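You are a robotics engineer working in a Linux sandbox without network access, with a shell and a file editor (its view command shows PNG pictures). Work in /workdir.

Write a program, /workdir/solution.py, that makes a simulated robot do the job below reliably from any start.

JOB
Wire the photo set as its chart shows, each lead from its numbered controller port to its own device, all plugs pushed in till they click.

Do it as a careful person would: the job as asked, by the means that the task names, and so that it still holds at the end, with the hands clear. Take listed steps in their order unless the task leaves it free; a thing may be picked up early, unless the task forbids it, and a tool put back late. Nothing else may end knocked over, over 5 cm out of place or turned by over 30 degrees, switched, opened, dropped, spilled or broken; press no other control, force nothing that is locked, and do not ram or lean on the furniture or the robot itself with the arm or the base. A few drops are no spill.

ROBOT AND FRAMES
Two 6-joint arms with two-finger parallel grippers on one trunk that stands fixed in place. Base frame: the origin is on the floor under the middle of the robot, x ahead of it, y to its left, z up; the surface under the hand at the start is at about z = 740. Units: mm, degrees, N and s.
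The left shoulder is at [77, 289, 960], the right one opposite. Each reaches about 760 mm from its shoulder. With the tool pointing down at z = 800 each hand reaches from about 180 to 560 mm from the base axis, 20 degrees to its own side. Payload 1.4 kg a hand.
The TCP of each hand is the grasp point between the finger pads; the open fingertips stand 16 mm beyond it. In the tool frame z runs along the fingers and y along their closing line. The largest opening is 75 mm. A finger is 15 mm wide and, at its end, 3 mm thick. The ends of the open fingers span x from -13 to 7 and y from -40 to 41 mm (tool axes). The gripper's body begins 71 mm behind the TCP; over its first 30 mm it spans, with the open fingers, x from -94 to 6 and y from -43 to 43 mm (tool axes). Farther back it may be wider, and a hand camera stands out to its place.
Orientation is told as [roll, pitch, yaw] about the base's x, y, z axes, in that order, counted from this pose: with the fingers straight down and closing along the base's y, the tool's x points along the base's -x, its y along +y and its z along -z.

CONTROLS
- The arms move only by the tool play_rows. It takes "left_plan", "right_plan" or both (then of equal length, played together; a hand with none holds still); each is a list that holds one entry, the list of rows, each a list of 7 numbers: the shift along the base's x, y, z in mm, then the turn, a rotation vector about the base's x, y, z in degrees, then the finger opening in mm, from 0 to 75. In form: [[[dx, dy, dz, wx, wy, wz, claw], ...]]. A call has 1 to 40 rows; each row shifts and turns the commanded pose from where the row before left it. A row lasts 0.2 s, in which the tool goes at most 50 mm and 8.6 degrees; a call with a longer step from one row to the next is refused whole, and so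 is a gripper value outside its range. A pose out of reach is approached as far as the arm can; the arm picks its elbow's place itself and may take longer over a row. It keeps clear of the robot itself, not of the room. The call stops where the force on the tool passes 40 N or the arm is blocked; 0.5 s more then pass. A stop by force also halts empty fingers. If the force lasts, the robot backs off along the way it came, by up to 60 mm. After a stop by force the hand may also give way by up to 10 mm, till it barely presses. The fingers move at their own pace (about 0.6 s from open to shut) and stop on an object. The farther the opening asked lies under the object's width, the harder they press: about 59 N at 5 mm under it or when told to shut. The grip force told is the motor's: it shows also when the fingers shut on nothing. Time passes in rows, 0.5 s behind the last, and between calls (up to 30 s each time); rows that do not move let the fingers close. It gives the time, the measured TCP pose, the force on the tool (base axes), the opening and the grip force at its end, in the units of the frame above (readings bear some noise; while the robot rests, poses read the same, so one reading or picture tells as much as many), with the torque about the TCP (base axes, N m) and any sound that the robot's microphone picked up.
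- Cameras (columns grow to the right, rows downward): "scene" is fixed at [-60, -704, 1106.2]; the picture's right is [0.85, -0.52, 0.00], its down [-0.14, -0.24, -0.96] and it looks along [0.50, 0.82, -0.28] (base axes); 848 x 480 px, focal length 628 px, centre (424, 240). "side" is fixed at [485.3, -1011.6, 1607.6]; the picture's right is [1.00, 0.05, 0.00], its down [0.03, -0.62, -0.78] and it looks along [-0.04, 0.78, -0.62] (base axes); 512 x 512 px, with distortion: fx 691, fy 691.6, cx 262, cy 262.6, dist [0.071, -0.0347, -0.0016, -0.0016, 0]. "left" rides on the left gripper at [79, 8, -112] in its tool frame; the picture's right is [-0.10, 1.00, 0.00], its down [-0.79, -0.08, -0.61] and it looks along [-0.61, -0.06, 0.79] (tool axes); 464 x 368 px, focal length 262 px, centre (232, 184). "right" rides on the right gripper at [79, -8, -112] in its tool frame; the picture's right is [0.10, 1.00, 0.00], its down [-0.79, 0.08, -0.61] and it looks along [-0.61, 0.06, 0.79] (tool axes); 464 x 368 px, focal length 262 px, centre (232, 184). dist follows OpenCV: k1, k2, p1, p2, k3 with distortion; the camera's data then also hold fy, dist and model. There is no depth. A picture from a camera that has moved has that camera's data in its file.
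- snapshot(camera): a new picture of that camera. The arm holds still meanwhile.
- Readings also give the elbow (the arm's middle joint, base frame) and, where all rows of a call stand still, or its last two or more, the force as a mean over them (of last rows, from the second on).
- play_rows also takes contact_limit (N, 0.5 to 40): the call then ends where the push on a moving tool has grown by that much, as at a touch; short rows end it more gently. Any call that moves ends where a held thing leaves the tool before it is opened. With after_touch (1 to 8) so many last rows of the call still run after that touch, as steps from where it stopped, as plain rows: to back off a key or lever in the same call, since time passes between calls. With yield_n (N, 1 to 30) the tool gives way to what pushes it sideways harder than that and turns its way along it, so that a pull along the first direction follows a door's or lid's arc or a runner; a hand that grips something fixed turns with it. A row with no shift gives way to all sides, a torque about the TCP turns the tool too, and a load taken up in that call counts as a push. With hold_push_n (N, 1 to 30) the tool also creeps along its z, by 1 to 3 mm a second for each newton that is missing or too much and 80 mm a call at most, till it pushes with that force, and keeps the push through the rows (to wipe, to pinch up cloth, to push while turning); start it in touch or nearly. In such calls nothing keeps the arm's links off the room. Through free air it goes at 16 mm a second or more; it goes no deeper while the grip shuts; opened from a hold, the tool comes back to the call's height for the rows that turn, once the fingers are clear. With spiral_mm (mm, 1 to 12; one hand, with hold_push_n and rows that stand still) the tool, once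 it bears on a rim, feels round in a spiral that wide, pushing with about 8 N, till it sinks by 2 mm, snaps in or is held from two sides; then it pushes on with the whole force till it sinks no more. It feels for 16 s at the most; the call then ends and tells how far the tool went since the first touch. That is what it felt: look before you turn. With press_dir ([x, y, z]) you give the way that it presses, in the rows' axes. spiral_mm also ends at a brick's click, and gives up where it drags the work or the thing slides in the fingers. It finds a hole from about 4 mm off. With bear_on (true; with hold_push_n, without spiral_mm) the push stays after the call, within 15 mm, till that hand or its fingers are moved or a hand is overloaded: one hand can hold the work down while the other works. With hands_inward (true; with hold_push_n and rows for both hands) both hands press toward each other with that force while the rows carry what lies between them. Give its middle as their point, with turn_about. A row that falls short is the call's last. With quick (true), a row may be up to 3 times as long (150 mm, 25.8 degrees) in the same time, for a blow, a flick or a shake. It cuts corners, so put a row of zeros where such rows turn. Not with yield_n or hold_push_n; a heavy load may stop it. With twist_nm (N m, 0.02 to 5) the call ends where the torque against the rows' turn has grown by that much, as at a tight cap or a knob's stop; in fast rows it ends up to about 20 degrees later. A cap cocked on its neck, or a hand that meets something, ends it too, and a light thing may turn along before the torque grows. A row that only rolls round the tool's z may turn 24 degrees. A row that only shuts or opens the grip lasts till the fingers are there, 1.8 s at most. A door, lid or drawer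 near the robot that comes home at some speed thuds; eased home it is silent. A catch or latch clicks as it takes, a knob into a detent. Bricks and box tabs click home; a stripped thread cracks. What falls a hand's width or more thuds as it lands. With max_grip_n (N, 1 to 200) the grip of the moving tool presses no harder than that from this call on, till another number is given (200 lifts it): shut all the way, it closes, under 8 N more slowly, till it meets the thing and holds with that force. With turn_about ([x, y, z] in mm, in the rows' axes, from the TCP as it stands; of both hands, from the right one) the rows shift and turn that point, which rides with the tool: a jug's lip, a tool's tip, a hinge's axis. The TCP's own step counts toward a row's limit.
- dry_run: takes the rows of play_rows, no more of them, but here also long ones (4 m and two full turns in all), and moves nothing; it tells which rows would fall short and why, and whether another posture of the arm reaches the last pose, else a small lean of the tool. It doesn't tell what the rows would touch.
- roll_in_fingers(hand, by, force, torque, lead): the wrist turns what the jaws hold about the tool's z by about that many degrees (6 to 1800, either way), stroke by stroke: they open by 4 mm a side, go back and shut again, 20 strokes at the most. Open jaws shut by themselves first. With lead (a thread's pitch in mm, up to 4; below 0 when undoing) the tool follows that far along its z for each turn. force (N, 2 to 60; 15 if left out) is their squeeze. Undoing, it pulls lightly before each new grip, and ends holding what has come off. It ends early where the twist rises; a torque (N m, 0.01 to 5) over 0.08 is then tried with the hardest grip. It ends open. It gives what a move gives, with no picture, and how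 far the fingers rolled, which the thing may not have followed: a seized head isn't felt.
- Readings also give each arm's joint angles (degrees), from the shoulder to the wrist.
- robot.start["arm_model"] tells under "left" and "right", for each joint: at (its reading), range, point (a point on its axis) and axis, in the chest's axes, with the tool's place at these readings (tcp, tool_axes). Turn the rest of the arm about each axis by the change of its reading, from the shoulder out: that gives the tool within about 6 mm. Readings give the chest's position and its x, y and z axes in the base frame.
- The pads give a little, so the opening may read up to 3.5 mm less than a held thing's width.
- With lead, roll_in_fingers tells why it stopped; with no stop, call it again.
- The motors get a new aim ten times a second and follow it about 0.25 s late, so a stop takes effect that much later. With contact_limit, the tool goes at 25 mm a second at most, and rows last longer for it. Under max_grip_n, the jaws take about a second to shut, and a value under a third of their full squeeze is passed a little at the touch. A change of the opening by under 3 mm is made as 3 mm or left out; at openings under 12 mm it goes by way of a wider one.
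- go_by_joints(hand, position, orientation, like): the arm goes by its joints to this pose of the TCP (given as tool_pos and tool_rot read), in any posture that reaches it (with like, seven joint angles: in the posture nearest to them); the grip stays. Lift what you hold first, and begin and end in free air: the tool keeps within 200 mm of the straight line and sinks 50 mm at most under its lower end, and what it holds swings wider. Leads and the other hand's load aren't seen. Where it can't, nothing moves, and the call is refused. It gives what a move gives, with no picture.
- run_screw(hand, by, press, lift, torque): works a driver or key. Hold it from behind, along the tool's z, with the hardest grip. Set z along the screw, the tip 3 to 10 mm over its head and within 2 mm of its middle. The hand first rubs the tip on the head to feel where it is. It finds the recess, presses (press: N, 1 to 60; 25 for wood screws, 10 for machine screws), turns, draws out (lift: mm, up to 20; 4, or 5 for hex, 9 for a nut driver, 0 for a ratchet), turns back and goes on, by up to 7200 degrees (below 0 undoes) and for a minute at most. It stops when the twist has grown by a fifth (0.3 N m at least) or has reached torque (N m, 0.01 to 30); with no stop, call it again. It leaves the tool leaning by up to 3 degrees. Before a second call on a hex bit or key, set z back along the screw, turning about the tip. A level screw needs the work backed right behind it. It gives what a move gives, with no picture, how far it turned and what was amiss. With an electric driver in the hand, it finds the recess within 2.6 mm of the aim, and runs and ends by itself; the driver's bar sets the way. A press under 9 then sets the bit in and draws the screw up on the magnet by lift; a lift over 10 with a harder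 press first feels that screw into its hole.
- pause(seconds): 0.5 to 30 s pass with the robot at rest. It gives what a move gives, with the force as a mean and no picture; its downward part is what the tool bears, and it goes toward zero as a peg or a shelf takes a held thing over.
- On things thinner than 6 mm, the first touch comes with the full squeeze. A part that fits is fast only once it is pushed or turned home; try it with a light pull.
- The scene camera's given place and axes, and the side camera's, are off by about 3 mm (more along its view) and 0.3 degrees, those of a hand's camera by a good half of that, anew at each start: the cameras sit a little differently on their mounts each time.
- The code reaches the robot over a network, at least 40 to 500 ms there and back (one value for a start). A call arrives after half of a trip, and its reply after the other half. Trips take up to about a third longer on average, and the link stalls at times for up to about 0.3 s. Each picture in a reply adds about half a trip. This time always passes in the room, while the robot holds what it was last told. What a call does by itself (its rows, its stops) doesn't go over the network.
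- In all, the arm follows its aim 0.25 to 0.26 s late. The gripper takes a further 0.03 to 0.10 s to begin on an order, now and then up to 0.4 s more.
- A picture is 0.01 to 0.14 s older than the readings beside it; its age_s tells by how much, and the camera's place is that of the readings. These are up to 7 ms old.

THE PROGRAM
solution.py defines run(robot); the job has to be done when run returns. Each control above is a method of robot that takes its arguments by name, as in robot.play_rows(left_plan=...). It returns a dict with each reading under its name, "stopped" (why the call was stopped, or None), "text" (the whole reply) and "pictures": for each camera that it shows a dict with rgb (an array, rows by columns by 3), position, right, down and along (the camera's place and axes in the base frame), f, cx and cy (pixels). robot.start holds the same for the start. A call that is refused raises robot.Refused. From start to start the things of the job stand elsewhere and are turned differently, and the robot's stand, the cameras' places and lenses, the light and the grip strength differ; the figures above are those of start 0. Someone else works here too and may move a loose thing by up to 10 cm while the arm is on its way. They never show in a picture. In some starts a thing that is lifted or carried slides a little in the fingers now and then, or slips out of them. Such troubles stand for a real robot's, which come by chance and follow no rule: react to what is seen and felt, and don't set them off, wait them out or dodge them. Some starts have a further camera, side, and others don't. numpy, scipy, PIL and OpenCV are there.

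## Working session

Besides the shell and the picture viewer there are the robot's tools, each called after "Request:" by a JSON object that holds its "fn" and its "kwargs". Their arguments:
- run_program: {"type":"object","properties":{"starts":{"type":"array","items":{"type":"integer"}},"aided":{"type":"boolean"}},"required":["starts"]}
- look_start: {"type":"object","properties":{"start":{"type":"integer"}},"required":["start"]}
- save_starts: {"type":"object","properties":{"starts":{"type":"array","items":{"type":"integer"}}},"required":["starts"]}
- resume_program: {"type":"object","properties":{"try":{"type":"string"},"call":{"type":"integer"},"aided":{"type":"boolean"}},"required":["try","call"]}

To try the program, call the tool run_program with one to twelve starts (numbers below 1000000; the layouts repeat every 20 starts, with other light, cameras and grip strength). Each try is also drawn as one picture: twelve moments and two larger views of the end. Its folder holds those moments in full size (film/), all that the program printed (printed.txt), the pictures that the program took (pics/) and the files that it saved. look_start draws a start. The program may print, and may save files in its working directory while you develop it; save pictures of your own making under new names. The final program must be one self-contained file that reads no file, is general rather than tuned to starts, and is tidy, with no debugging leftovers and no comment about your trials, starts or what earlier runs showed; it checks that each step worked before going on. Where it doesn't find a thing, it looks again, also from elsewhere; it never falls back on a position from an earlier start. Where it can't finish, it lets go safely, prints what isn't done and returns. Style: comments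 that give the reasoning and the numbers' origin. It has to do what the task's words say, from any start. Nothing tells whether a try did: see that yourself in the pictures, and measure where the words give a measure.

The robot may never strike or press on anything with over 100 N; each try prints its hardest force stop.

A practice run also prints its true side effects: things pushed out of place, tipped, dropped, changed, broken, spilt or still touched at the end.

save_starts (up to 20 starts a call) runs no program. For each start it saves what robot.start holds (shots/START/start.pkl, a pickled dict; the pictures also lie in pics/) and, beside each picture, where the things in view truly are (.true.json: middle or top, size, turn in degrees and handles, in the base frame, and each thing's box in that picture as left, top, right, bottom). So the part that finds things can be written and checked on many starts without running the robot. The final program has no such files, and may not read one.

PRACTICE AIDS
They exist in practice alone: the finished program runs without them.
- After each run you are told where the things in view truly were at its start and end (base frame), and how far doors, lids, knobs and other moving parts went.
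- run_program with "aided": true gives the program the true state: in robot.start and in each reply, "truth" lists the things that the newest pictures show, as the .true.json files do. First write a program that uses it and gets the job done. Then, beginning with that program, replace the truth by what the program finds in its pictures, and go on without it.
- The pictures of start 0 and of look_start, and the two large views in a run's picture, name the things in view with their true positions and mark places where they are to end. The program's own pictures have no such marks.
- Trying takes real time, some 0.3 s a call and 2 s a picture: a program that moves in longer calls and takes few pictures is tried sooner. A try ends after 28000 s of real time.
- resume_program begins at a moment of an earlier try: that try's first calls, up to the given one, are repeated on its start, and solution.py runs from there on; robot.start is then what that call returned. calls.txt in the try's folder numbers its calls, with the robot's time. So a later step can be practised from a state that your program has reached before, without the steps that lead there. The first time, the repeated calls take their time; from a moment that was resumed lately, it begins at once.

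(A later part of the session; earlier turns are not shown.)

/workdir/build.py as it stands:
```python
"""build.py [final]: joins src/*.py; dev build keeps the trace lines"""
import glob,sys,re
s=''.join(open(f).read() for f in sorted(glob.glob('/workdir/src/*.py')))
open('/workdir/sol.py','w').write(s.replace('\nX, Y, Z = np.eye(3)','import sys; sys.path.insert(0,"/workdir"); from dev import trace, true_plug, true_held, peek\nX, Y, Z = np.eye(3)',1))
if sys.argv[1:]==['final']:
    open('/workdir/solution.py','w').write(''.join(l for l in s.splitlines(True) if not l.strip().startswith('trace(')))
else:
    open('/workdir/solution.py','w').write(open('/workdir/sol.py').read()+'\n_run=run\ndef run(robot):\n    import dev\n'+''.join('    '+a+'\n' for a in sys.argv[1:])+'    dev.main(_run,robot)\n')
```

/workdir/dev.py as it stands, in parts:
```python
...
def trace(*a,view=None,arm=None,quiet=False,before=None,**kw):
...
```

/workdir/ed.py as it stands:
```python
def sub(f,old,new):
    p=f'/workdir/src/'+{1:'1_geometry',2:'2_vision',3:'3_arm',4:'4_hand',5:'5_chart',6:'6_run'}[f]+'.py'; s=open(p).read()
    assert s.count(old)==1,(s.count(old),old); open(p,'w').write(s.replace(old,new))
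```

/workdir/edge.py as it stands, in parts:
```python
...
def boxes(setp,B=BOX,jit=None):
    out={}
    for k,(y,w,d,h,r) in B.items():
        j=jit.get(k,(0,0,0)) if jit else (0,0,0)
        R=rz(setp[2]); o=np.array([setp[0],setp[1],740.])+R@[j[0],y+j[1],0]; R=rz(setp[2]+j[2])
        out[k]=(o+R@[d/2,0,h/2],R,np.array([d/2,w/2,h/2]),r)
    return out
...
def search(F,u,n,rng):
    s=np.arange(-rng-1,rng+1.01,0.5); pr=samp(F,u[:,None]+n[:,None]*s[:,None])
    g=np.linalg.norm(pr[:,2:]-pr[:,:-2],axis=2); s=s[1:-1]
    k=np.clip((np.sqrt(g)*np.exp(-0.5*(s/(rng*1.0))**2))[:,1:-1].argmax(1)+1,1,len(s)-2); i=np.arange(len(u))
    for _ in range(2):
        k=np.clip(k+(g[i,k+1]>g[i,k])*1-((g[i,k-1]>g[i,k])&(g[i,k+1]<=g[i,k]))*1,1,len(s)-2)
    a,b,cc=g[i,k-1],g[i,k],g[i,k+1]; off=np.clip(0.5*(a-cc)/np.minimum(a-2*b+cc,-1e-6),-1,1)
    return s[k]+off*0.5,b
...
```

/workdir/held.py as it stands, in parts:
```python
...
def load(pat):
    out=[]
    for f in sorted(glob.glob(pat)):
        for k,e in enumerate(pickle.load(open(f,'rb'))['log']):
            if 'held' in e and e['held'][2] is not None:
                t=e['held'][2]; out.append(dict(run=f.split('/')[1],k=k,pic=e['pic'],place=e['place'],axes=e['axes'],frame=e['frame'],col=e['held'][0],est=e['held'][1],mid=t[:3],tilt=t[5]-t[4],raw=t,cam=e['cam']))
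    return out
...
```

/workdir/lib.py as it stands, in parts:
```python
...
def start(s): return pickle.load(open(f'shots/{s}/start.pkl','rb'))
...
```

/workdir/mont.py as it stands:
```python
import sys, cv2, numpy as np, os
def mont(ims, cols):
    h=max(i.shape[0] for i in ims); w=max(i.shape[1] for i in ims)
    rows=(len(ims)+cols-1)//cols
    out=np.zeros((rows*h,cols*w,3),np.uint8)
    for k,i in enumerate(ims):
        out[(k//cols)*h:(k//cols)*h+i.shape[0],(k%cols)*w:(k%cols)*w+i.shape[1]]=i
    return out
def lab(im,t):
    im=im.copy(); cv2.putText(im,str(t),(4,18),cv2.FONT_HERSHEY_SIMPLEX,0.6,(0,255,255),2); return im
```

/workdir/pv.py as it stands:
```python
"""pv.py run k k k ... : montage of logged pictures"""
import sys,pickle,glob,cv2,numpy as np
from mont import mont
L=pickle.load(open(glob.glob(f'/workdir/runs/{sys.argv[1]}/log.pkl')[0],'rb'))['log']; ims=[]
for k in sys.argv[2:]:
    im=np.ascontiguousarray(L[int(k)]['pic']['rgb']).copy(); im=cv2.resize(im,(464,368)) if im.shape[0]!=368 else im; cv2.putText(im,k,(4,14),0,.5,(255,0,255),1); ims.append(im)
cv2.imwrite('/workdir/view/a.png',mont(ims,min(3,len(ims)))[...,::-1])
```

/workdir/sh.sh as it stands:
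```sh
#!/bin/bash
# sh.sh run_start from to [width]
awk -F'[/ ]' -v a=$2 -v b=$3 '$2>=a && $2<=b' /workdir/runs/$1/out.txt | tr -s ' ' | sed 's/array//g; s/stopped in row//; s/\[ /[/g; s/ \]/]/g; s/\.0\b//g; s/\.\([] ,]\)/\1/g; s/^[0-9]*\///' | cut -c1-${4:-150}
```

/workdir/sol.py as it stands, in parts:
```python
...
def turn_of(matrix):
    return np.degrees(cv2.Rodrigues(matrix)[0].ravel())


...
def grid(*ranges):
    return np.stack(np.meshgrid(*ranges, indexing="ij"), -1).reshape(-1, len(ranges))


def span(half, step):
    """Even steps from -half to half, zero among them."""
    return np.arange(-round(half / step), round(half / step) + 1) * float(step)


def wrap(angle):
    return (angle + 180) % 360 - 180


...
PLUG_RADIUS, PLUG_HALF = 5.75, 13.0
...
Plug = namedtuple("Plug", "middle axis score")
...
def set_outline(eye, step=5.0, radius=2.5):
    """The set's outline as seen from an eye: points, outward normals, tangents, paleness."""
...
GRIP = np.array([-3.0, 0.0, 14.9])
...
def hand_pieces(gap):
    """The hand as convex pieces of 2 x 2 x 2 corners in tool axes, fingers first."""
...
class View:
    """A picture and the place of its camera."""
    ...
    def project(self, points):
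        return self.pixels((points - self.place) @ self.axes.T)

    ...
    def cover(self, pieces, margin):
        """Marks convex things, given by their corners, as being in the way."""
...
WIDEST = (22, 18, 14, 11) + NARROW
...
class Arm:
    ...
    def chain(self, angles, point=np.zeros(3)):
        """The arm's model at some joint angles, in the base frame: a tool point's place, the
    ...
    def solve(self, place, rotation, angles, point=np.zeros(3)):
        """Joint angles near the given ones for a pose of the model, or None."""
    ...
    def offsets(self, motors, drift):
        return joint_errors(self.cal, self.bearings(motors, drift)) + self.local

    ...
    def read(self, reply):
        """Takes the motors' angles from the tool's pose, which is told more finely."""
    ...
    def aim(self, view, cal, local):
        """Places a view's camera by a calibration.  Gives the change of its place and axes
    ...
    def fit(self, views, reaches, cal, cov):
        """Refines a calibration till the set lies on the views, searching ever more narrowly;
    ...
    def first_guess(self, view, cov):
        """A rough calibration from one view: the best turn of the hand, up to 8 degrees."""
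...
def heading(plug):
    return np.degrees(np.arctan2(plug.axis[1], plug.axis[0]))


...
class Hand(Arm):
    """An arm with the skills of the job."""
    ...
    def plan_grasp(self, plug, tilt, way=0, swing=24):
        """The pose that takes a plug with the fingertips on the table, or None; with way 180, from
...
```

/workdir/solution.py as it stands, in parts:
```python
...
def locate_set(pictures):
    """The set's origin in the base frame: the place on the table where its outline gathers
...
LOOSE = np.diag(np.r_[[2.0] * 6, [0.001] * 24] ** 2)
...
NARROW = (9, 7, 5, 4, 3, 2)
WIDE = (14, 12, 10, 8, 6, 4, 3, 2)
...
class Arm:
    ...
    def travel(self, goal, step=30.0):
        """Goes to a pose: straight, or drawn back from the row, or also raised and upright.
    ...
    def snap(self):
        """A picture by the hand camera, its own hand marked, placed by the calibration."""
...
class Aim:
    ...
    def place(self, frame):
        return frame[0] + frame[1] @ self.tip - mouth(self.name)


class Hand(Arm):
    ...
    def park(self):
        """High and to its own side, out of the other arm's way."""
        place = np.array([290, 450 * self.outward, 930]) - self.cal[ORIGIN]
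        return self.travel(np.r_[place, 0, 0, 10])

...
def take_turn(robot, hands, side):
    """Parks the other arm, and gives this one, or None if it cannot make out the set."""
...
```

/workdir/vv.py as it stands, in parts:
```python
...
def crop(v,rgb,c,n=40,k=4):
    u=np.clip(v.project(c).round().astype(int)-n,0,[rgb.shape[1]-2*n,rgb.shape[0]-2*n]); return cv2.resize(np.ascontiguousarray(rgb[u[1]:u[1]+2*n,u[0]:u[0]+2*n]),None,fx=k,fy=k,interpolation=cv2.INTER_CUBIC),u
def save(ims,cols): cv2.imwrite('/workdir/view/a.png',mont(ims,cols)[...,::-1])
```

```bash
cd /workdir; python pv.py 021_start211 62 63 70; cp view/a.png view/b.png; python pv.py 021_start203 65;cp view/a.png view/c.png;  python pv.py 021_start204 67; python - <<'E'
from PIL import Image
a,b,c=[Image.open(f'/workdir/view/{n}.png') for n in 'abc']
W=Image.new('RGB',(1392,736)); W.paste(b.crop((0,0,1392,368)),(0,0)); W.paste(c.crop((0,0,464,368)),(0,368)); W.paste(a.crop((0,0,464,368)),(464,368)); W.save('/workdir/view/a.png')
E
cat > t30.py <<'E'
import glob,re,numpy as np,collections
R=collections.defaultdict(list); allr=[]
def vec(s): return np.array(re.search(r'\[([^\]]*)\]',s).group(1).split(),float)
for f in sorted(glob.glob('runs/02[01]_*/out.txt')):
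    L=open(f).read().splitlines(); cur=None
    for l in L:
        if '  close' in l: close=l; cm=vec(l); hd=float(l.split(']')[1].split()[0])
        elif ' GRIP' in l: g=vec(l); first=True
        elif 'TOUCH' in l and first:
            first=False; name=re.search(r'TOUCH (.*?) -?\d+\.0',l).group(1); t=vec(l)
            ax=np.array([np.cos(np.radians(hd)),np.sin(np.radians(hd)),0])
            cur=dict(f=f[5:17],name=name,x=t[0],along=(g[:3]-cm)@ax,gz=g[2],yaw=g[3],ask=(g[3]-hd+180)%360-180,st=0,px=cm[0]); allr.append(cur)
        elif 'STRAIGHTEN' in l and cur: cur['st']+=1
for r in allr: R[r['name']].append(r)
for n,v in R.items():
    x=np.array([r['x'] for r in v]); a=np.array([r['along'] for r in v])
    print(f"{n:11s} n={len(v)} x {x.mean():.1f} sd {x.std():.1f} along {a.mean():.1f} sd {a.std():.1f} corr {np.corrcoef(x,a)[0,1]:.2f} straighten {sum(r['st']>0 for r in v)}")
for lo,hi in ((-12,-7),(-7,-6),(-6,-5),(-5,-4),(-4,-3),(-3,-2),(-2,9)):
    v=[r for r in allr if lo<=r['x']<hi and (r['name'] in('port 1','port 2','port 3','turntable','back light','main light'))]
    print(lo,hi,len(v),sum(r['st']>0 for r in v))
for r in allr:
    if r['st']: print({k:(round(v,1) if isinstance(v,float) else v) for k,v in r.items()})
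E
python t30.py | sed 's/np.float64//g'
```

```text
port 5      n=24 x -2.3 sd 1.8 along 0.7 sd 1.3 corr 0.68 straighten 0
timer       n=24 x -3.6 sd 1.6 along -0.6 sd 1.0 corr 0.65 straighten 2
camera      n=25 x -4.4 sd 1.8 along 0.7 sd 1.7 corr -0.07 straighten 1
port 4      n=24 x -2.7 sd 1.2 along 1.0 sd 2.4 corr 0.21 straighten 0
port 1      n=25 x -3.8 sd 2.6 along 0.4 sd 1.3 corr 0.52 straighten 4
turntable   n=24 x -4.1 sd 1.2 along 0.8 sd 1.0 corr 0.59 straighten 3
back light  n=25 x -2.8 sd 2.0 along 0.3 sd 0.6 corr 0.12 straighten 4
port 2      n=25 x -2.8 sd 2.6 along -8.5 sd 43.0 corr -0.52 straighten 2
port 3      n=24 x -3.3 sd 1.6 along -0.5 sd 1.1 corr 0.39 straighten 1
main light  n=24 x -3.2 sd 1.7 along 0.4 sd 1.6 corr 0.51 straighten 1
-12 -7 7 4
-7 -6 5 2
-6 -5 21 5
-5 -4 20 2
-4 -3 25 1
-3 -2 31 0
-2 9 38 1
{'f': '020_start117', 'name': 'port 1', 'x': (-8.0), 'along': (-0.7), 'gz': (6.9), 'yaw': (-109.4), 'ask': (16.4), 'st': 21, 'px': (-84.7)}
{'f': '020_start121', 'name': 'port 1', 'x': (-4.4), 'along': (-0.7), 'gz': (5.3), 'yaw': (-73.8), 'ask': (-0.1), 'st': 6, 'px': (-136.7)}
{'f': '020_start121', 'name': 'back light', 'x': (-6.2), 'along': (-0.6), 'gz': (6.2), 'yaw': (-81.6), 'ask': (0.6), 'st': 2, 'px': (-169.8)}
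{'f': '020_start121', 'name': 'port 3', 'x': (-5.6), 'along': (0.9), 'gz': (6.4), 'yaw': (77.8), 'ask': (-0.0), 'st': 3, 'px': (-222.2)}
{'f': '020_start122', 'name': 'port 1', 'x': (-6.5), 'along': (0.3), 'gz': (7.4), 'yaw': (-56.1), 'ask': (8.6), 'st': 6, 'px': (-85.6)}
{'f': '020_start122', 'name': 'port 2', 'x': (-7.3), 'along': (-2.0), 'gz': (6.6), 'yaw': (-75.1), 'ask': (1.2), 'st': 3, 'px': (-236.3)}
{'f': '020_start124', 'name': 'back light', 'x': (0.6), 'along': (0.5), 'gz': (8.8), 'yaw': (-94.0), 'ask': (-0.5), 'st': 2, 'px': (-164.8)}
{'f': '020_start124', 'name': 'main light', 'x': (-5.9), 'along': (-0.6), 'gz': (7.3), 'yaw': (61.8), 'ask': (-0.0), 'st': 3, 'px': (-166.3)}
{'f': '021_start200', 'name': 'port 1', 'x': (-8.2), 'along': (-2.4), 'gz': (6.4), 'yaw': (-72.9), 'ask': (24.8), 'st': 6, 'px': (-80.4)}
{'f': '021_start201', 'name': 'timer', 'x': (-1.3), 'along': (-0.1), 'gz': (7.6), 'yaw': (-60.0), 'ask': (-24.2), 'st': 2, 'px': (-31.3)}
{'f': '021_start201', 'name': 'turntable', 'x': (-5.5), 'along': (0.6), 'gz': (8.0), 'yaw': (52.8), 'ask': (-0.5), 'st': 2, 'px': (-72.8)}
{'f': '021_start201', 'name': 'back light', 'x': (-5.7), 'along': (0.3), 'gz': (7.7), 'yaw': (-81.8), 'ask': (0.9), 'st': 2, 'px': (-169.7)}
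{'f': '021_start204', 'name': 'back light', 'x': (-4.5), 'along': (1.6), 'gz': (9.5), 'yaw': (-93.5), 'ask': (0.0), 'st': 2, 'px': (-165.2)}
{'f': '021_start204', 'name': 'port 2', 'x': (-8.0), 'along': (-2.3), 'gz': (6.0), 'yaw': (-83.9), 'ask': (0.3), 'st': 3, 'px': (-206.8)}
{'f': '021_start205', 'name': 'turntable', 'x': (-5.3), 'along': (0.1), 'gz': (9.5), 'yaw': (38.4), 'ask': (-0.4), 'st': 2, 'px': (-47.6)}
{'f': '021_start208', 'name': 'camera', 'x': (-6.3), 'along': (2.7), 'gz': (6.8), 'yaw': (85.3), 'ask': (-23.9), 'st': 9, 'px': (-68.5)}
{'f': '021_start208', 'name': 'turntable', 'x': (-3.9), 'along': (0.1), 'gz': (8.7), 'yaw': (33.0), 'ask': (-0.3), 'st': 2, 'px': (-65.9)}
{'f': '021_start211', 'name': 'timer', 'x': (-4.7), 'along': (-0.8), 'gz': (4.9), 'yaw': (-45.6), 'ask': (-0.1), 'st': 2, 'px': (-74.9)}
```

View /workdir/view/a.png

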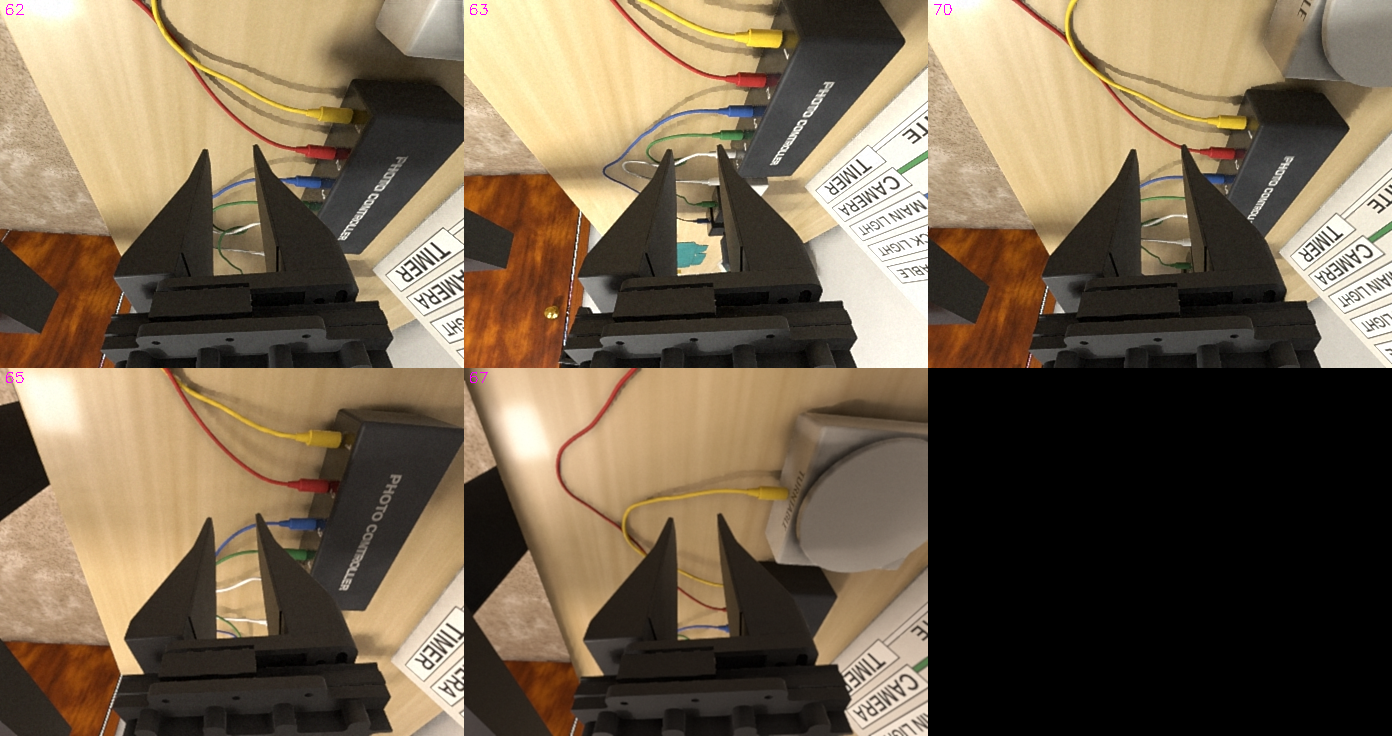

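```bash
cd /workdir; cat > t31.py <<'E'
import pickle,sys,numpy as np,cv2
import sol; from sol import *
np.set_printoptions(precision=1,suppress=True,linewidth=200)
run=sys.argv[1]; d=pickle.load(open(f'runs/{run}/log.pkl','rb'))
class R: start=d['start']; Refused=Exception
ims=[]
for k in map(int,sys.argv[2:]):
    e=d['log'][k]; side=e['cam']
    h=Hand(R,side,e['cal'][24:27],{}); h.cal=e['cal'].copy(); h.read(e['read']|{'heard':''})
    v=View(e['pic']); rot=v.axes.T@h.seat[1].T; place=v.place-rot@h.seat[0]
    v.motors=h.solve(place,rot,h.motors); v.bearings=e['bearings']
    v.cover([place+p@rot.T for p in hand_pieces(e['gap'])[:-3]],4)
    print(k,'motors',v.motors,'read',np.array(e['read'][side+'_joint angles']),'load',e['bearings'][1],'play',e['bearings'][2])
    h.aim(v,h.cal,np.zeros(6))
    im=cv2.resize(e['pic']['rgb'][...,::-1].copy(),None,fx=1.5,fy=1.5)
    for p in v.project(set_outline(v.place,step=3)[0]): cv2.circle(im,tuple(int(x) for x in (p+.5)*1.5),1,(255,0,255),-1)
    best=None; rng=np.random.default_rng(0); big=np.diag(np.r_[[4.0]*6,[0.001]*24]**2)
    for t in range(25):
        g=h.cal.copy(); g[:6]+=rng.normal(size=6)*[1,2,2,4,3,3]*(t>0)
        keep=h.cal; h.cal=g; g=h.first_guess(v,big); h.cal=keep
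        f=h.fit([v],WIDEST,g,big)
        if best is None or f.fitting/max(f.seen,60)>best.fitting/max(best.seen,60): best=f
    print('  best',round(best.fitting),best.seen,(best.cal-h.cal)[:6]+best.offsets[0])
    h.aim(v,best.cal,best.offsets[0])
    for p in v.project(set_outline(v.place,step=3)[0]): cv2.circle(im,tuple(int(x) for x in (p+.5)*1.5),1,(0,255,0),-1)
    ims.append(im)
cv2.imwrite('view/a.png',np.hstack(ims))
E
python t31.py 021_start211 62 63
```

```text
62 motors [ 41.6  62.1  30.7  72.8  79.4 -36.5] read [ 41.7  61.3   0.   32.1  71.9  79.4 -36.3] load [ 0.  12.4  5.4  0.5  0.1  0. ] play [-0.7  1.   1.   1.   0.9  0.8]
  best 86 97.0 [-0.5  1.1  2.2  1.6 -1.3 -0.9]
63 motors [ 38.2  45.4  63.5  47.5  71.7 -37.4] read [ 38.3  45.2   0.   63.5  48.   71.8 -37.3] load [ 0.  11.3  5.7  0.8  0.2  0. ] play [0.8 1.  1.  1.  1.  0.8]
  best 86 125.0 [-0.6 -0.4 -0.8 -1.1 -1.2 -1.3]
```

View /workdir/view/a.png

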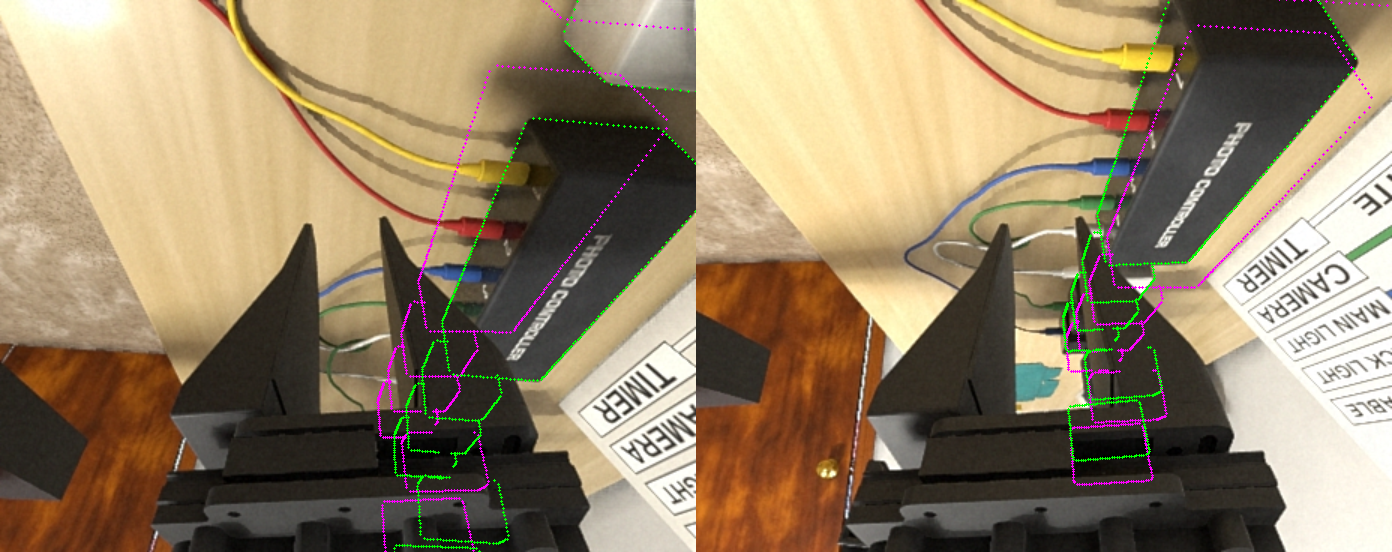

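```bash
cd /workdir; cat > t32.py <<'E'
import pickle,sys,glob,re,numpy as np,cv2
from sol import *
np.set_printoptions(precision=1,suppress=True,linewidth=200)
rows=[]
for run in sorted(glob.glob('runs/02[01]_*')):
    d=pickle.load(open(f'{run}/log.pkl','rb'))
    class R: start=d['start']; Refused=Exception
    H={s:Hand(R,s,np.zeros(3),{}) for s in('left','right')}
    L=open(run+'/out.txt').read().splitlines(); info={}
    for i,l in enumerate(L):
        m=re.search(r'#(\d+)\s+look (\d+) (\d+) .*shift \[([^\]]*)\]',l)
        if m: info[int(m.group(1))]=(int(m.group(2)),int(m.group(3)),np.array(m.group(4).split(),float),'LOOSE' in L[i-1])
    for k,e in enumerate(d['log']):
        if k not in info: continue
        side=e['cam']; h=H[side]; h.read(e['read']|{'heard':''}); m0=h.motors
        v=View(e['pic']); rot=v.axes.T@h.seat[1].T; place=v.place-rot@h.seat[0]
        p0,r0=h.chain(m0)[:2]
        rows.append((run[5:],k,side,np.linalg.norm(place-p0),np.linalg.norm(turn_of(rot@r0.T)),m0,e['pic'].get('age_s'),*info[k]))
pickle.dump(rows,open('t32.pkl','wb'))
mv=np.array([r[3] for r in rows]); print(len(rows),np.percentile(mv,[50,90,99]))
for r in sorted(rows,key=lambda r:-r[3])[:12]: print(r[0],r[1],r[2],round(r[3],1),round(r[4],2),r[5],r[6],*r[7:])
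print()
for r in rows:
    if r[10] or np.linalg.norm(r[9][:3])>7 or np.linalg.norm(r[9][3:])>1.8: print(r[0],r[1],r[2],round(r[3],1),round(r[4],2),r[5],r[6],*r[7:])
E
python t32.py
```

```text
1279 [1.7 3.2 5.1]
020_start131 62 left 7.7 1.58 [ 41.4  60.8  33.4  71.2  79.1 -36.7] 0.021 28 88 [0. 0. 0. 0. 0. 0.] True
021_start205 48 left 6.6 1.03 [ 33.   -0.9 151.1  -3.9  69.1 -32.4] 0.019 124 144 [-0.3  0.3 -0.3  0.2 -0.1 -0.1] False
020_start132 52 left 6.2 0.96 [ 23.5  -5.  155.3  -4.7  71.8 -29.1] 0.03 109 132 [ 0.3  0.   0.1  0.1 -0.   0.1] False
021_start205 56 right 5.9 1.02 [ 38.8   9.4 140.4   3.3  68.3 -38. ] 0.039 99 131 [ 0.2 -0.5 -0.2 -0.3  0.1 -0.1] False
020_start121 36 left 5.8 1.0 [  4.3  12.6 134.2  19.4  58.9 -67.8] 0.037 101 106 [ 0.1  0.7 -0.3  0.1 -0.  -0. ] False
021_start201 56 right 5.7 1.21 [ 31.8  -2.5 152.5   0.1  67.2 -31.3] 0.102 90 114 [ 0.3 -0.2  0.  -0.  -0.1 -0. ] False
021_start205 44 left 5.7 0.94 [ 23.    5.4 146.6  -5.2  61.4 -41. ] 0.021 125 136 [ 0.   0.8 -0.5  0.3 -0.1 -0.1] False
021_start201 52 right 5.7 1.09 [ 28.5   8.  140.9   7.3  60.7 -45.3] 0.115 105 132 [ 0.7 -0.2  0.1 -0.3  0.   0. ] False
021_start201 13 right 5.6 1.17 [-10.1  18.4 127.7  18.9  53.3 -87.8] 0.092 139 171 [-0.3 -0.6 -0.1 -0.2  0.1 -0. ] False
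021_start200 49 left 5.6 1.0 [ 10.9  10.7 134.9  17.5  56.5 -71.6] 0.045 161 215 [-0.4  0.6 -0.4  0.3 -0.2 -0. ] False
020_start121 44 left 5.5 0.92 [ 44.8  24.  122.1   0.4  68.  -31.8] 0.028 154 201 [ 0.5  0.8 -0.4  0.3 -0.1 -0.1] False
020_start132 48 left 5.3 0.87 [ 11.5   5.  147.2  -0.8  59.  -48.5] 0.028 124 151 [ 0.2  0.6 -0.2  0.2  0.  -0.1] False

020_start120 65 left 2.9 0.35 [ 40.5  58.3  39.5  76.4  90.  -39.7] 0.025 18 81 [0. 0. 0. 0. 0. 0.] True
020_start131 62 left 7.7 1.58 [ 41.4  60.8  33.4  71.2  79.1 -36.7] 0.021 28 88 [0. 0. 0. 0. 0. 0.] True
020_start132 65 right 3.4 0.22 [ 39.   62.5  30.7  79.3  87.3 -44.2] 0.032 38 90 [0. 0. 0. 0. 0. 0.] True
020_start135 50 right 3.7 0.35 [ 18.9   5.3 150.6   7.2  57.4 -62.7] 0.023 54 99 [0. 0. 0. 0. 0. 0.] True
021_start206 55 right 2.5 0.18 [   6.9   31.2  112.7   48.6   56.6 -112.4] 0.025 38 62 [0. 0. 0. 0. 0. 0.] True
021_start206 56 right 1.5 0.17 [   6.8   27.9  111.5   52.4   57.1 -113. ] 0.041 42 68 [ 3.   1.5  2.7  0.4 -0.  -0.4] True
021_start211 62 left 0.9 0.28 [ 41.6  61.1  32.4  71.7  79.3 -36.4] 0.016 39 74 [0. 0. 0. 0. 0. 0.] True
021_start211 63 left 2.4 0.19 [ 38.3  45.2  63.4  48.   71.8 -37.3] 0.029 42 120 [0. 0. 0. 0. 0. 0.] True
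```

```bash
cd /workdir; cat mini.py; python build.py; cat >> solution.py <<'E'

def _run(robot):
    origin=locate_set(robot.start["pictures"]); hands={s:Hand(robot,s,origin,{}) for s in("right","left")}
    h=take_turn(robot,hands,"left"); cal,cov=h.cal.copy(),h.cov.copy()
    big=np.diag(np.r_[[3.0]*6,[0.001]*24]**2)
    for rep in range(2):
        h.park()
        for pose in ([-85,86,125,-80,0,12],[-85,87,125,-80,0,24],[-120,82,125,-80,0,24]):
            h.travel(np.array(pose,float))
            for k in range(3):
                v=h.snap(); p0,a0=v.place.copy(),v.axes.copy()
                fs=[h.fit([v],NARROW,h.cal,h.cov),h.fit([v],WIDE,h.first_guess(v,LOOSE),LOOSE),h.fit([v],WIDEST,h.first_guess(v,big),big)]
                f=max(fs,key=lambda f:f.fitting/max(f.seen,60)); h.aim(v,f.cal,f.offsets[0])
                trace('EXP',k,h.motors,[(int(f.fitting),int(f.seen)) for f in fs],v.place-p0,turn_of(v.axes.T@a0))
                if k: h.read(robot.pause(seconds=1))
E
```

```text
def red117(robot,G):
    import dev, numpy as np
    home={'port 1':'yellow','turntable':'yellow','port 3':'blue','port 4':'green','port 5':'white','timer':'white','camera':'green','main light':'blue'}
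    h=dev.revive(robot,G,'018_start117',294,'left',home); h.last_seen['red']=np.array([-105,-29,6.])
    h.connect(G['Lead']('red','port 2','back light')); h.park()
```

Request:
{"fn": "run_program", "kwargs": {"starts": [211], "aided": true}}

```text
start 211: the program ran to its end; ended at 78 s after 52 calls; force stops 0; side effects: none; picture: runs/022_start211/film.png
truly, at the start (base frame, mm): yellow lead middle [494.0, 196.0, 743.0]; yellow plug middle [474.0, 102.0, 746.0], turned -179.0 degrees; yellow plug middle [516.0, 102.0, 746.0], turned -179.0 degrees; red lead middle [389.0, 190.0, 742.0]; red plug middle [325.0, 59.0, 746.0], turned 162.0 degrees; red plug middle [364.0, 46.0, 746.0], turned 162.0 degrees; blue lead middle [313.0, -420.0, 742.0]; blue plug middle [314.0, -275.0, 746.0], turned -8.0 degrees; blue plug middle [355.0, -281.0, 746.0], turned -8.0 degrees; green lead middle [506.0, -195.0, 742.0]; green plug middle [468.0, -72.0, 746.0], turned 8.0 degrees; green plug middle [510.0, -67.0, 746.0], turned 8.0 degrees; white lead middle [429.0, -450.0, 743.0]; white plug middle [392.0, -358.0, 746.0], turned 10.0 degrees; white plug middle [434.0, -351.0, 746.0], turned 10.0 degrees
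truly, at the end (base frame, mm): yellow lead middle [494.0, 196.0, 743.0]; yellow plug middle [474.0, 102.0, 746.0], turned -179.0 degrees; yellow plug middle [516.0, 102.0, 746.0], turned -179.0 degrees; red lead middle [389.0, 190.0, 742.0]; red plug middle [325.0, 59.0, 746.0], turned 162.0 degrees; red plug middle [364.0, 46.0, 746.0], turned 162.0 degrees; blue lead middle [313.0, -420.0, 742.0]; blue plug middle [314.0, -275.0, 746.0], turned -8.0 degrees; blue plug middle [355.0, -281.0, 746.0], turned -8.0 degrees; green lead middle [506.0, -195.0, 742.0]; green plug middle [468.0, -72.0, 746.0], turned 8.0 degrees; green plug middle [510.0, -67.0, 746.0], turned 8.0 degrees; white lead middle [429.0, -450.0, 743.0]; white plug middle [392.0, -358.0, 746.0], turned 10.0 degrees; white plug middle [434.0, -351.0, 746.0], turned 10.0 degrees; chalk pack middle [435.0, -705.0, 749.0], turned 7.0 degrees
```

```bash
cd /workdir; grep "EXP\|travel" runs/022*/out.txt | tail -26 | tr -s ' ' | cut -c1-170
```

```text
25/15 travel left [-235.1 578.2 187.5 0. 0. 10. ] 0 54.0 miss [-0.1 0.1 -2.6 -0. -0. -0.2] 
30/16 travel left [-85. 86. 125. -80. 0. 12.] 0 54.0 miss [ 1.8 -4.9 4.7 -0.4 0.6 1.1] 
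30/17 EXP 0 [ 41.6 61.7 31.8 72.5 79.3 -36.8] [(34, 110), (43, 77), (44, 76)] [ -9.3 6.1 -32.7] [4. 7. 0.6]
30/18 EXP 1 [ 41.7 62.1 31. 73.5 79.3 -36.8] [(96, 112), (111, 113), (111, 113)] [ 1.7 3.9 -1. ] [-0.6 1.2 -0.5]
33/20 EXP 2 [ 41.7 62.2 30.8 73.5 79.3 -36.9] [(97, 112), (107, 112), (108, 112)] [ 1.6 3.8 -0.7] [-0.6 1.2 -0.5]
37/22 travel left [-85. 87. 125. -80. 0. 24.] 0 54.0 miss [ 2.6 0.7 2.4 -0.1 0.7 -0.1] 
37/23 EXP 0 [ 38.2 45.5 63.3 47.7 71.9 -37.7] [(32, 134), (38, 126), (76, 125)] [ 32.6 -17.6 -27.6] [-4.3 -4.9 -4.3]
37/24 EXP 1 [ 38.2 45.5 63.6 47.6 71.8 -37.7] [(124, 131), (115, 130), (117, 131)] [-0.8 -1.3 -0.8] [-0. 0.3 -0.1]
40/26 EXP 2 [ 38.2 45.4 63.7 47.5 71.8 -37.8] [(122, 131), (114, 131), (114, 131)] [-0.7 -1.4 -0.8] [-0.1 0.3 -0.1]
43/28 travel left [-120. 82. 125. -80. 0. 24.] 0 54.0 miss [-0.7 -1.3 -3.2 0.1 0.1 -0.2] 
43/29 EXP 0 [ 42. 39.6 74.7 42.1 73. -33.7] [(102, 120), (105, 120), (105, 120)] [ 0.5 -0.6 -2. ] [-0.1 0.2 -0.5]
43/30 EXP 1 [ 42. 39.6 74.7 42.1 73. -33.7] [(101, 120), (104, 120), (104, 120)] [ 0.3 -0.7 -2.1] [-0.1 0.1 -0.5]
46/32 EXP 2 [ 42. 39.6 74.7 42.1 73. -33.7] [(100, 120), (105, 120), (105, 120)] [ 0.6 -0.6 -2.2] [-0.1 0.2 -0.5]
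54/34 travel left [-235.1 578.2 187.5 0. 0. 10. ] 0 54.0 miss [-4.7 1.5 -1.5 0.2 -0.2 -1. ] 
58/35 travel left [-85. 86. 125. -80. 0. 12.] 0 54.0 miss [ 3. -1.7 4.9 0. 0.6 0.9] 
58/36 EXP 0 [ 41.3 61.9 31.5 73. 79.4 -36.8] [(33, 112), (44, 77), (45, 77)] [ -8.9 6.4 -33.6] [3.7 7.1 1. ]
58/37 EXP 1 [ 41.4 62. 31. 73.8 79.4 -36.9] [(106, 113), (108, 114), (108, 114)] [ 1.4 3.8 -0.7] [-0.4 1.2 -0.4]
61/39 EXP 2 [ 41.4 62.3 30.3 74.1 79.4 -36.9] [(106, 114), (107, 113), (107, 113)] [ 1.4 3.9 -0.7] [-0.4 1.2 -0.5]
65/41 travel left [-85. 87. 125. -80. 0. 24.] 0 54.0 miss [-0.3 0.1 0.5 -0.2 0.3 -0.2] 
65/42 EXP 0 [ 38.3 45.5 63.6 47.7 71.7 -37.6] [(18, 133), (115, 127), (114, 127)] [ 3.5 -4.6 4.3] [-1.2 -1.5 -0.4]
65/43 EXP 1 [ 38.3 45.5 64. 47.6 71.6 -37.6] [(123, 127), (123, 128), (123, 128)] [-0.9 -1.6 -1. ] [-0. 0.4 -0.1]
68/45 EXP 2 [ 38.3 45.4 64.1 47.6 71.6 -37.6] [(122, 128), (123, 128), (123, 129)] [-0.7 -1.5 -2.3] [-0.2 0.2 -0.1]
72/47 travel left [-120. 82. 125. -80. 0. 24.] 0 54.0 miss [-0.4 0.1 -1.2 -0.2 -0.1 -0.1] 
72/48 EXP 0 [ 41.8 39.4 74.6 42.6 72.6 -34.1] [(103, 120), (106, 121), (107, 122)] [ 0.3 -0.7 -1.7] [-0. 0.2 -0.4]
72/49 EXP 1 [ 41.8 39.4 74.5 42.6 72.8 -33.9] [(103, 121), (107, 120), (107, 120)] [ 0.9 0. -1.9] [-0.2 0.3 -0.5]
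75/51 EXP 2 [ 41.8 39.4 74.6 42.6 72.8 -33.9] [(103, 121), (106, 120), (107, 120)] [ 0.6 -0.2 -1.8] [-0.1 0.2 -0.4]
```

```bash
cd /workdir; grep -h "FAILED\|STOPPED\|REFUSED" runs/021*/out.txt | tr -s ' ' | cut -c1-170; ./sh.sh 021_start208 92 172 150 | grep -v " move\|SWEEP\| look"; python - <<'E'
import pickle,numpy as np
r=pickle.load(open('/workdir/t32.pkl','rb')); q=np.array([x[7]/max(x[8],1) for x in r if x[8]>0]); print(len(q),[(t,int((q<t).sum())) for t in(.5,.55,.6,.65,.7,.75)], sum(x[8]<30 for x in r))
E
```

```text
454/211 STOPPED stopped in row 9 (left hand): the arm was blocked; the commanded pose is now the measured [-1.8, -1.1, -4.2]
816/388 STOPPED stopped in row 17 (left hand): the arm was blocked; the commanded pose is now the measured [-5.4, 3.5, -3.9]
274/147 travel left [-110 100 130 -70 0 0] 2 -inf miss [-117.7 59.5 67.4 69.9 0.5 3. ] FAILED
92 travel right [-107.3 -51.9 125 80 0 0] 0 22.3 miss [-0.6 -1.2 1.5 0.2 -0.6 -0.3] 
93 found green [([-68, -26], 112, 0.93, None), ([-107, -41], 114, 0.83, None)]
94 travel right [-68.1 -25.8 40.8 88.5 -5 42] 0 33.33 miss [-1.2 -0.5 -2.2 0.2 0 -0.3] 
95 close green [-68.5 -25.8 5.8] 109.17 0 0.55 None
99 GRIP 10.5 44.2 [-69.1 -23.2 6.8 85.3 -4.7 43.1]
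101 held green 1.5 43.15 0.86 0.86 None
107 travel right [-61.5 -260 56.9 0 -40 43.1] 0 22.62 miss [-0.2 -1.1 1.3 -0.7 -0.2 0.3] 
108 held green 1.5 43.15 1 1 None
111 TOUCH camera -40 [-6.3 -4.3 10.7]
122 travel right [-61.5 -260 56.9 0 -40 43.1] 0 33.46 miss [-0.3 0.5 2 -0.3 0.2 0.4] 
123 held green 1.5 43.15 1 1 None
126 TOUCH camera -40 [-3.7 -5.9 10.2]
128 PUSH 7 [-0.7 -7.5 -10] [-0.1 -0.5 -0.8] [-0.1, 7.5, -6] 10.3 
129 STRAIGHTEN [-2 -4.2 -9.8] 
130 STRAIGHTEN [-2.6 -3.4 -7.9] 
131 STRAIGHTEN [-3.2 -1.8 -6.4] 
132 PUSH 12 [1.1 -9.4 -11.4] [1.6 -1.9 -3] [-7.5, 8.6, -4.8] 10.3 
135 travel right [-61.5 -260 56.9 0 -40 43.1] 0 27.2 miss [2.8 1.4 2.7 -0.8 0.2 0.5] 
136 held green 1.5 43.15 1 1 None
139 TOUCH camera -40 [-1 -6.1 13]
141 PUSH 7 [1.6 -8.6 -11.5] [0.4 -0.3 -0.9] [-0.5, 7.3, -5.2] 10.3 
142 STRAIGHTEN [0.6 -5.1 -10.5] 
143 STRAIGHTEN [0 -4 -9.4] 
144 STRAIGHTEN [-1 -2.6 -7.7] 
145 PUSH 12 [2.6 -9.7 -12.1] [2.5 -2.2 -4.4] [-6.9, 8.4, -5.1] 10.3 
146 STRAIGHTEN [2.5 -5.9 -11.4] 
147 STRAIGHTEN [1.7 -5.3 -10.8] 
148 STRAIGHTEN [0.9 -4.3 -9.6] 
157 travel right [-85 -25.8 30.8 85.2 0 42] 1 19 miss [-1 -0.4 0.6 0.6 0.4 -0.1] 
161 RESULT green camera False
162 travel right [-85 -71.8 125 80 0 12] 0 37.52 miss [1.3 0.5 -0.1 -0.1 -0.2 0.1] 
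163 found green [([-93, -27], 90, 0.91, None), ([-120, -73], 73, 0.85, None)]
164 travel right [-92.7 -26.8 40.8 89.5 0 42] 0 42.84 miss [-2.1 -2.8 -5.7 0.1 0.4 -0.9] 
165 close green [-91.8 -22.4 5.8] 84.5 0 0.45 None
166 travel right [-106.2 -60.1 125 80 0 0] 0 50.36 miss [-0.2 1.4 2.9 0 -0.2 0.5] 
167 found green [([-92, -27], 91, 0.93, None), ([-120, -74], 74, 0.89, None)]
168 travel right [-92.3 -27.3 40.8 90.8 0 42] 0 42.11 miss [-1.1 -2.1 -1.6 -0.2 0.2 -0.5] 
169 close green [-91.7 -21.9 5.8] 83.5 0 0.51 None
1261 [(0.5, 5), (0.55, 8), (0.6, 13), (0.65, 28), (0.7, 75), (0.75, 200)] 19
```

```bash
cd /workdir; cat > /tmp/e3.py <<'E'
from ed import sub
sub(3,'''        A good fit takes in three quarters; below that it searches more widely."""
        view = self.snap()
        best = self.fit([view], NARROW, self.cal, self.cov)
        if best.fitting < 0.75 * best.seen:
''','''        A good fit takes in three quarters.  Below that it searches more widely, and well below
        it first takes the picture again: the soft arm may not have come to rest."""
        view = self.snap()
        best = self.fit([view], NARROW, self.cal, self.cov)
        if best.fitting < 0.65 * best.seen:
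            trace("RETAKE", int(best.fitting), int(best.seen))
            self.read(self.robot.pause(seconds=0.5))
            view = self.snap()
            best = self.fit([view], NARROW, self.cal, self.cov)
        if best.fitting < 0.75 * best.seen:
''')
sub(4,'''        choices = sorted(grid(span(swing, 8), span(15, 5)), key=lambda c: abs(c[0]) + 2 * abs(c[1]))
        for room, (yaw, roll) in itertools.product((8, 4), choices):
            pose = np.r_[plug.middle[:2], PLUG_RADIUS, wrap(heading(plug) + way + yaw), roll,
''','''        place = plug.middle + FORWARD * plug.axis
        choices = sorted(grid(span(swing, 8), span(15, 5)), key=lambda c: abs(c[0]) + 2 * abs(c[1]))
        for room, (yaw, roll) in itertools.product((8, 4), choices):
            pose = np.r_[place[:2], PLUG_RADIUS, wrap(heading(plug) + way + yaw), roll,
''')
sub(4,'''MOST_TILT = 46
''','''MOST_TILT = 46
# The leaning pads bear behind GRIP, so a plug is taken this far before its middle; held too
# far back, its long pin can swivel it in the fingers.
FORWARD = 1.5
''')
sub(4,'''        is amiss.  Home ones measure up to 2.5 mm out, stuck ones 6.  A plug that cables or glare
        hide is trusted, unless it turns up on the table.  Tells whether all was well."""''',
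'''        is amiss.  The picture is good to 3 mm, and a plug that is stuck stands 6 mm out.  One that
        cables or glare hide is trusted, unless it turns up on the table.  Tells whether all was
        well."""''')
E
PYTHONPATH=/workdir python /tmp/e3.py; cat t21.py | head -40
```

```text
from vv import *
import time
LAY=pickle.load(open('lays.pkl','rb'))
class F: pass
class V:
    def project(s,p): return np.zeros(p.shape[:-1]+(2,))+5
    def shows(s,p): return np.ones(p.shape[:-1],bool)
for s,L in LAY.items():
    R=F(); R.start=L['start']; o=L['o']; H={side:Hand(R,side,o,{}) for side in('left','right')}; out=[]; t0=time.time()
    for c,p,hd in L['plugs']:
        h=H['left' if c in('red','yellow') else 'right']; a=np.radians(hd); p=Plug(np.r_[p[:2],5.75],np.array([np.cos(a),np.sin(a),0]),1)
        tilt=42 if c=='green' else 35
        t1=time.time(); g=h.plan_grasp(p,tilt)
        if not h.above(p.middle): out.append(('NOABOVE',c))
        if g is None:
            h.likeness=lambda v,c: np.zeros((10,10),np.float32); res=[]
            h.hover=lambda c,pl,plan,least: pl
            h.pick=lambda pl,st,w: res.append(st.round().tolist()) or 1
            h.lay_down=lambda c,e: res.append(e.round().tolist())
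            h.relocate(c,V(),p,tilt,0.5)
            out.append((c,p.middle[:2].round().astype(int).tolist(),round(hd),len(res)))
        elif abs(g[4])>10: out.append((c,round(wrap(g[3]-hd)),int(g[4])))
    ab=[(n[0]+n[-1],p and p[0][[0,3,5]].astype(int).tolist()) for n in SOCKETS if not (p:=H['left' if SOCKETS[n].y>20 else 'right'].above(mouth(n))) or p[0][0]<-90]
    ov=[len(h.overviews()) for h in H.values()]
    aims=[(n,t) for n in SOCKETS for t in (33,35,37,39,42,44) if n!='camera' or t>40 if H['left' if SOCKETS[n].y>20 else 'right'].aim_at(n,Held(1.5,t)) is None] if s<8 else ''
    print(s,str([out,ab,ov,aims]).replace(' ','').replace("'",''),flush=True)
```

```bash
cd /workdir; cat > /tmp/e4.py <<'E'
from ed import sub
sub(4,'''# The leaning pads bear behind GRIP, so a plug is taken this far before its middle; held too
# far back, its long pin can swivel it in the fingers.
''','''# The leaning pads' hold is centred 3 mm behind GRIP.  Half of that is made up, since a plug
# that is held far back can swivel in the fingers; the rest keeps the hand off the boxes.
''')
E
PYTHONPATH=/workdir python /tmp/e4.py; python build.py; cat > t33.py <<'E'
from vv import *
import sol
LAY=pickle.load(open('lays.pkl','rb'))
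class F: pass
for fw in (0,1.5):
    sol.FORWARD=fw; none=ask=roll=0
    for s,L in LAY.items():
        R=F(); R.start=L['start']; H={side:sol.Hand(R,side,L['o'],{}) for side in('left','right')}
        for c,p,hd in L['plugs']:
            h=H['left' if c in('red','yellow') else 'right']; a=np.radians(hd); p=sol.Plug(np.r_[p[:2],5.75],np.array([np.cos(a),np.sin(a),0]),1)
            g=h.plan_grasp(p,42 if c=='green' else 35)
            none+=g is None
            if g is not None: ask+=abs(wrap(g[3]-hd))>4; roll+=abs(g[4])>0
    print(fw,none,ask,roll)
E
time python t33.py
```

```text
0 12 52 25
1.5 12 51 25
real	0m14.387s
user	0m14.271s
sys	0m0.256s
```

```bash
cd /workdir; python build.py; mkdir -p old/src_023; cp src/* old/src_023/
```

```text
(no output)
```

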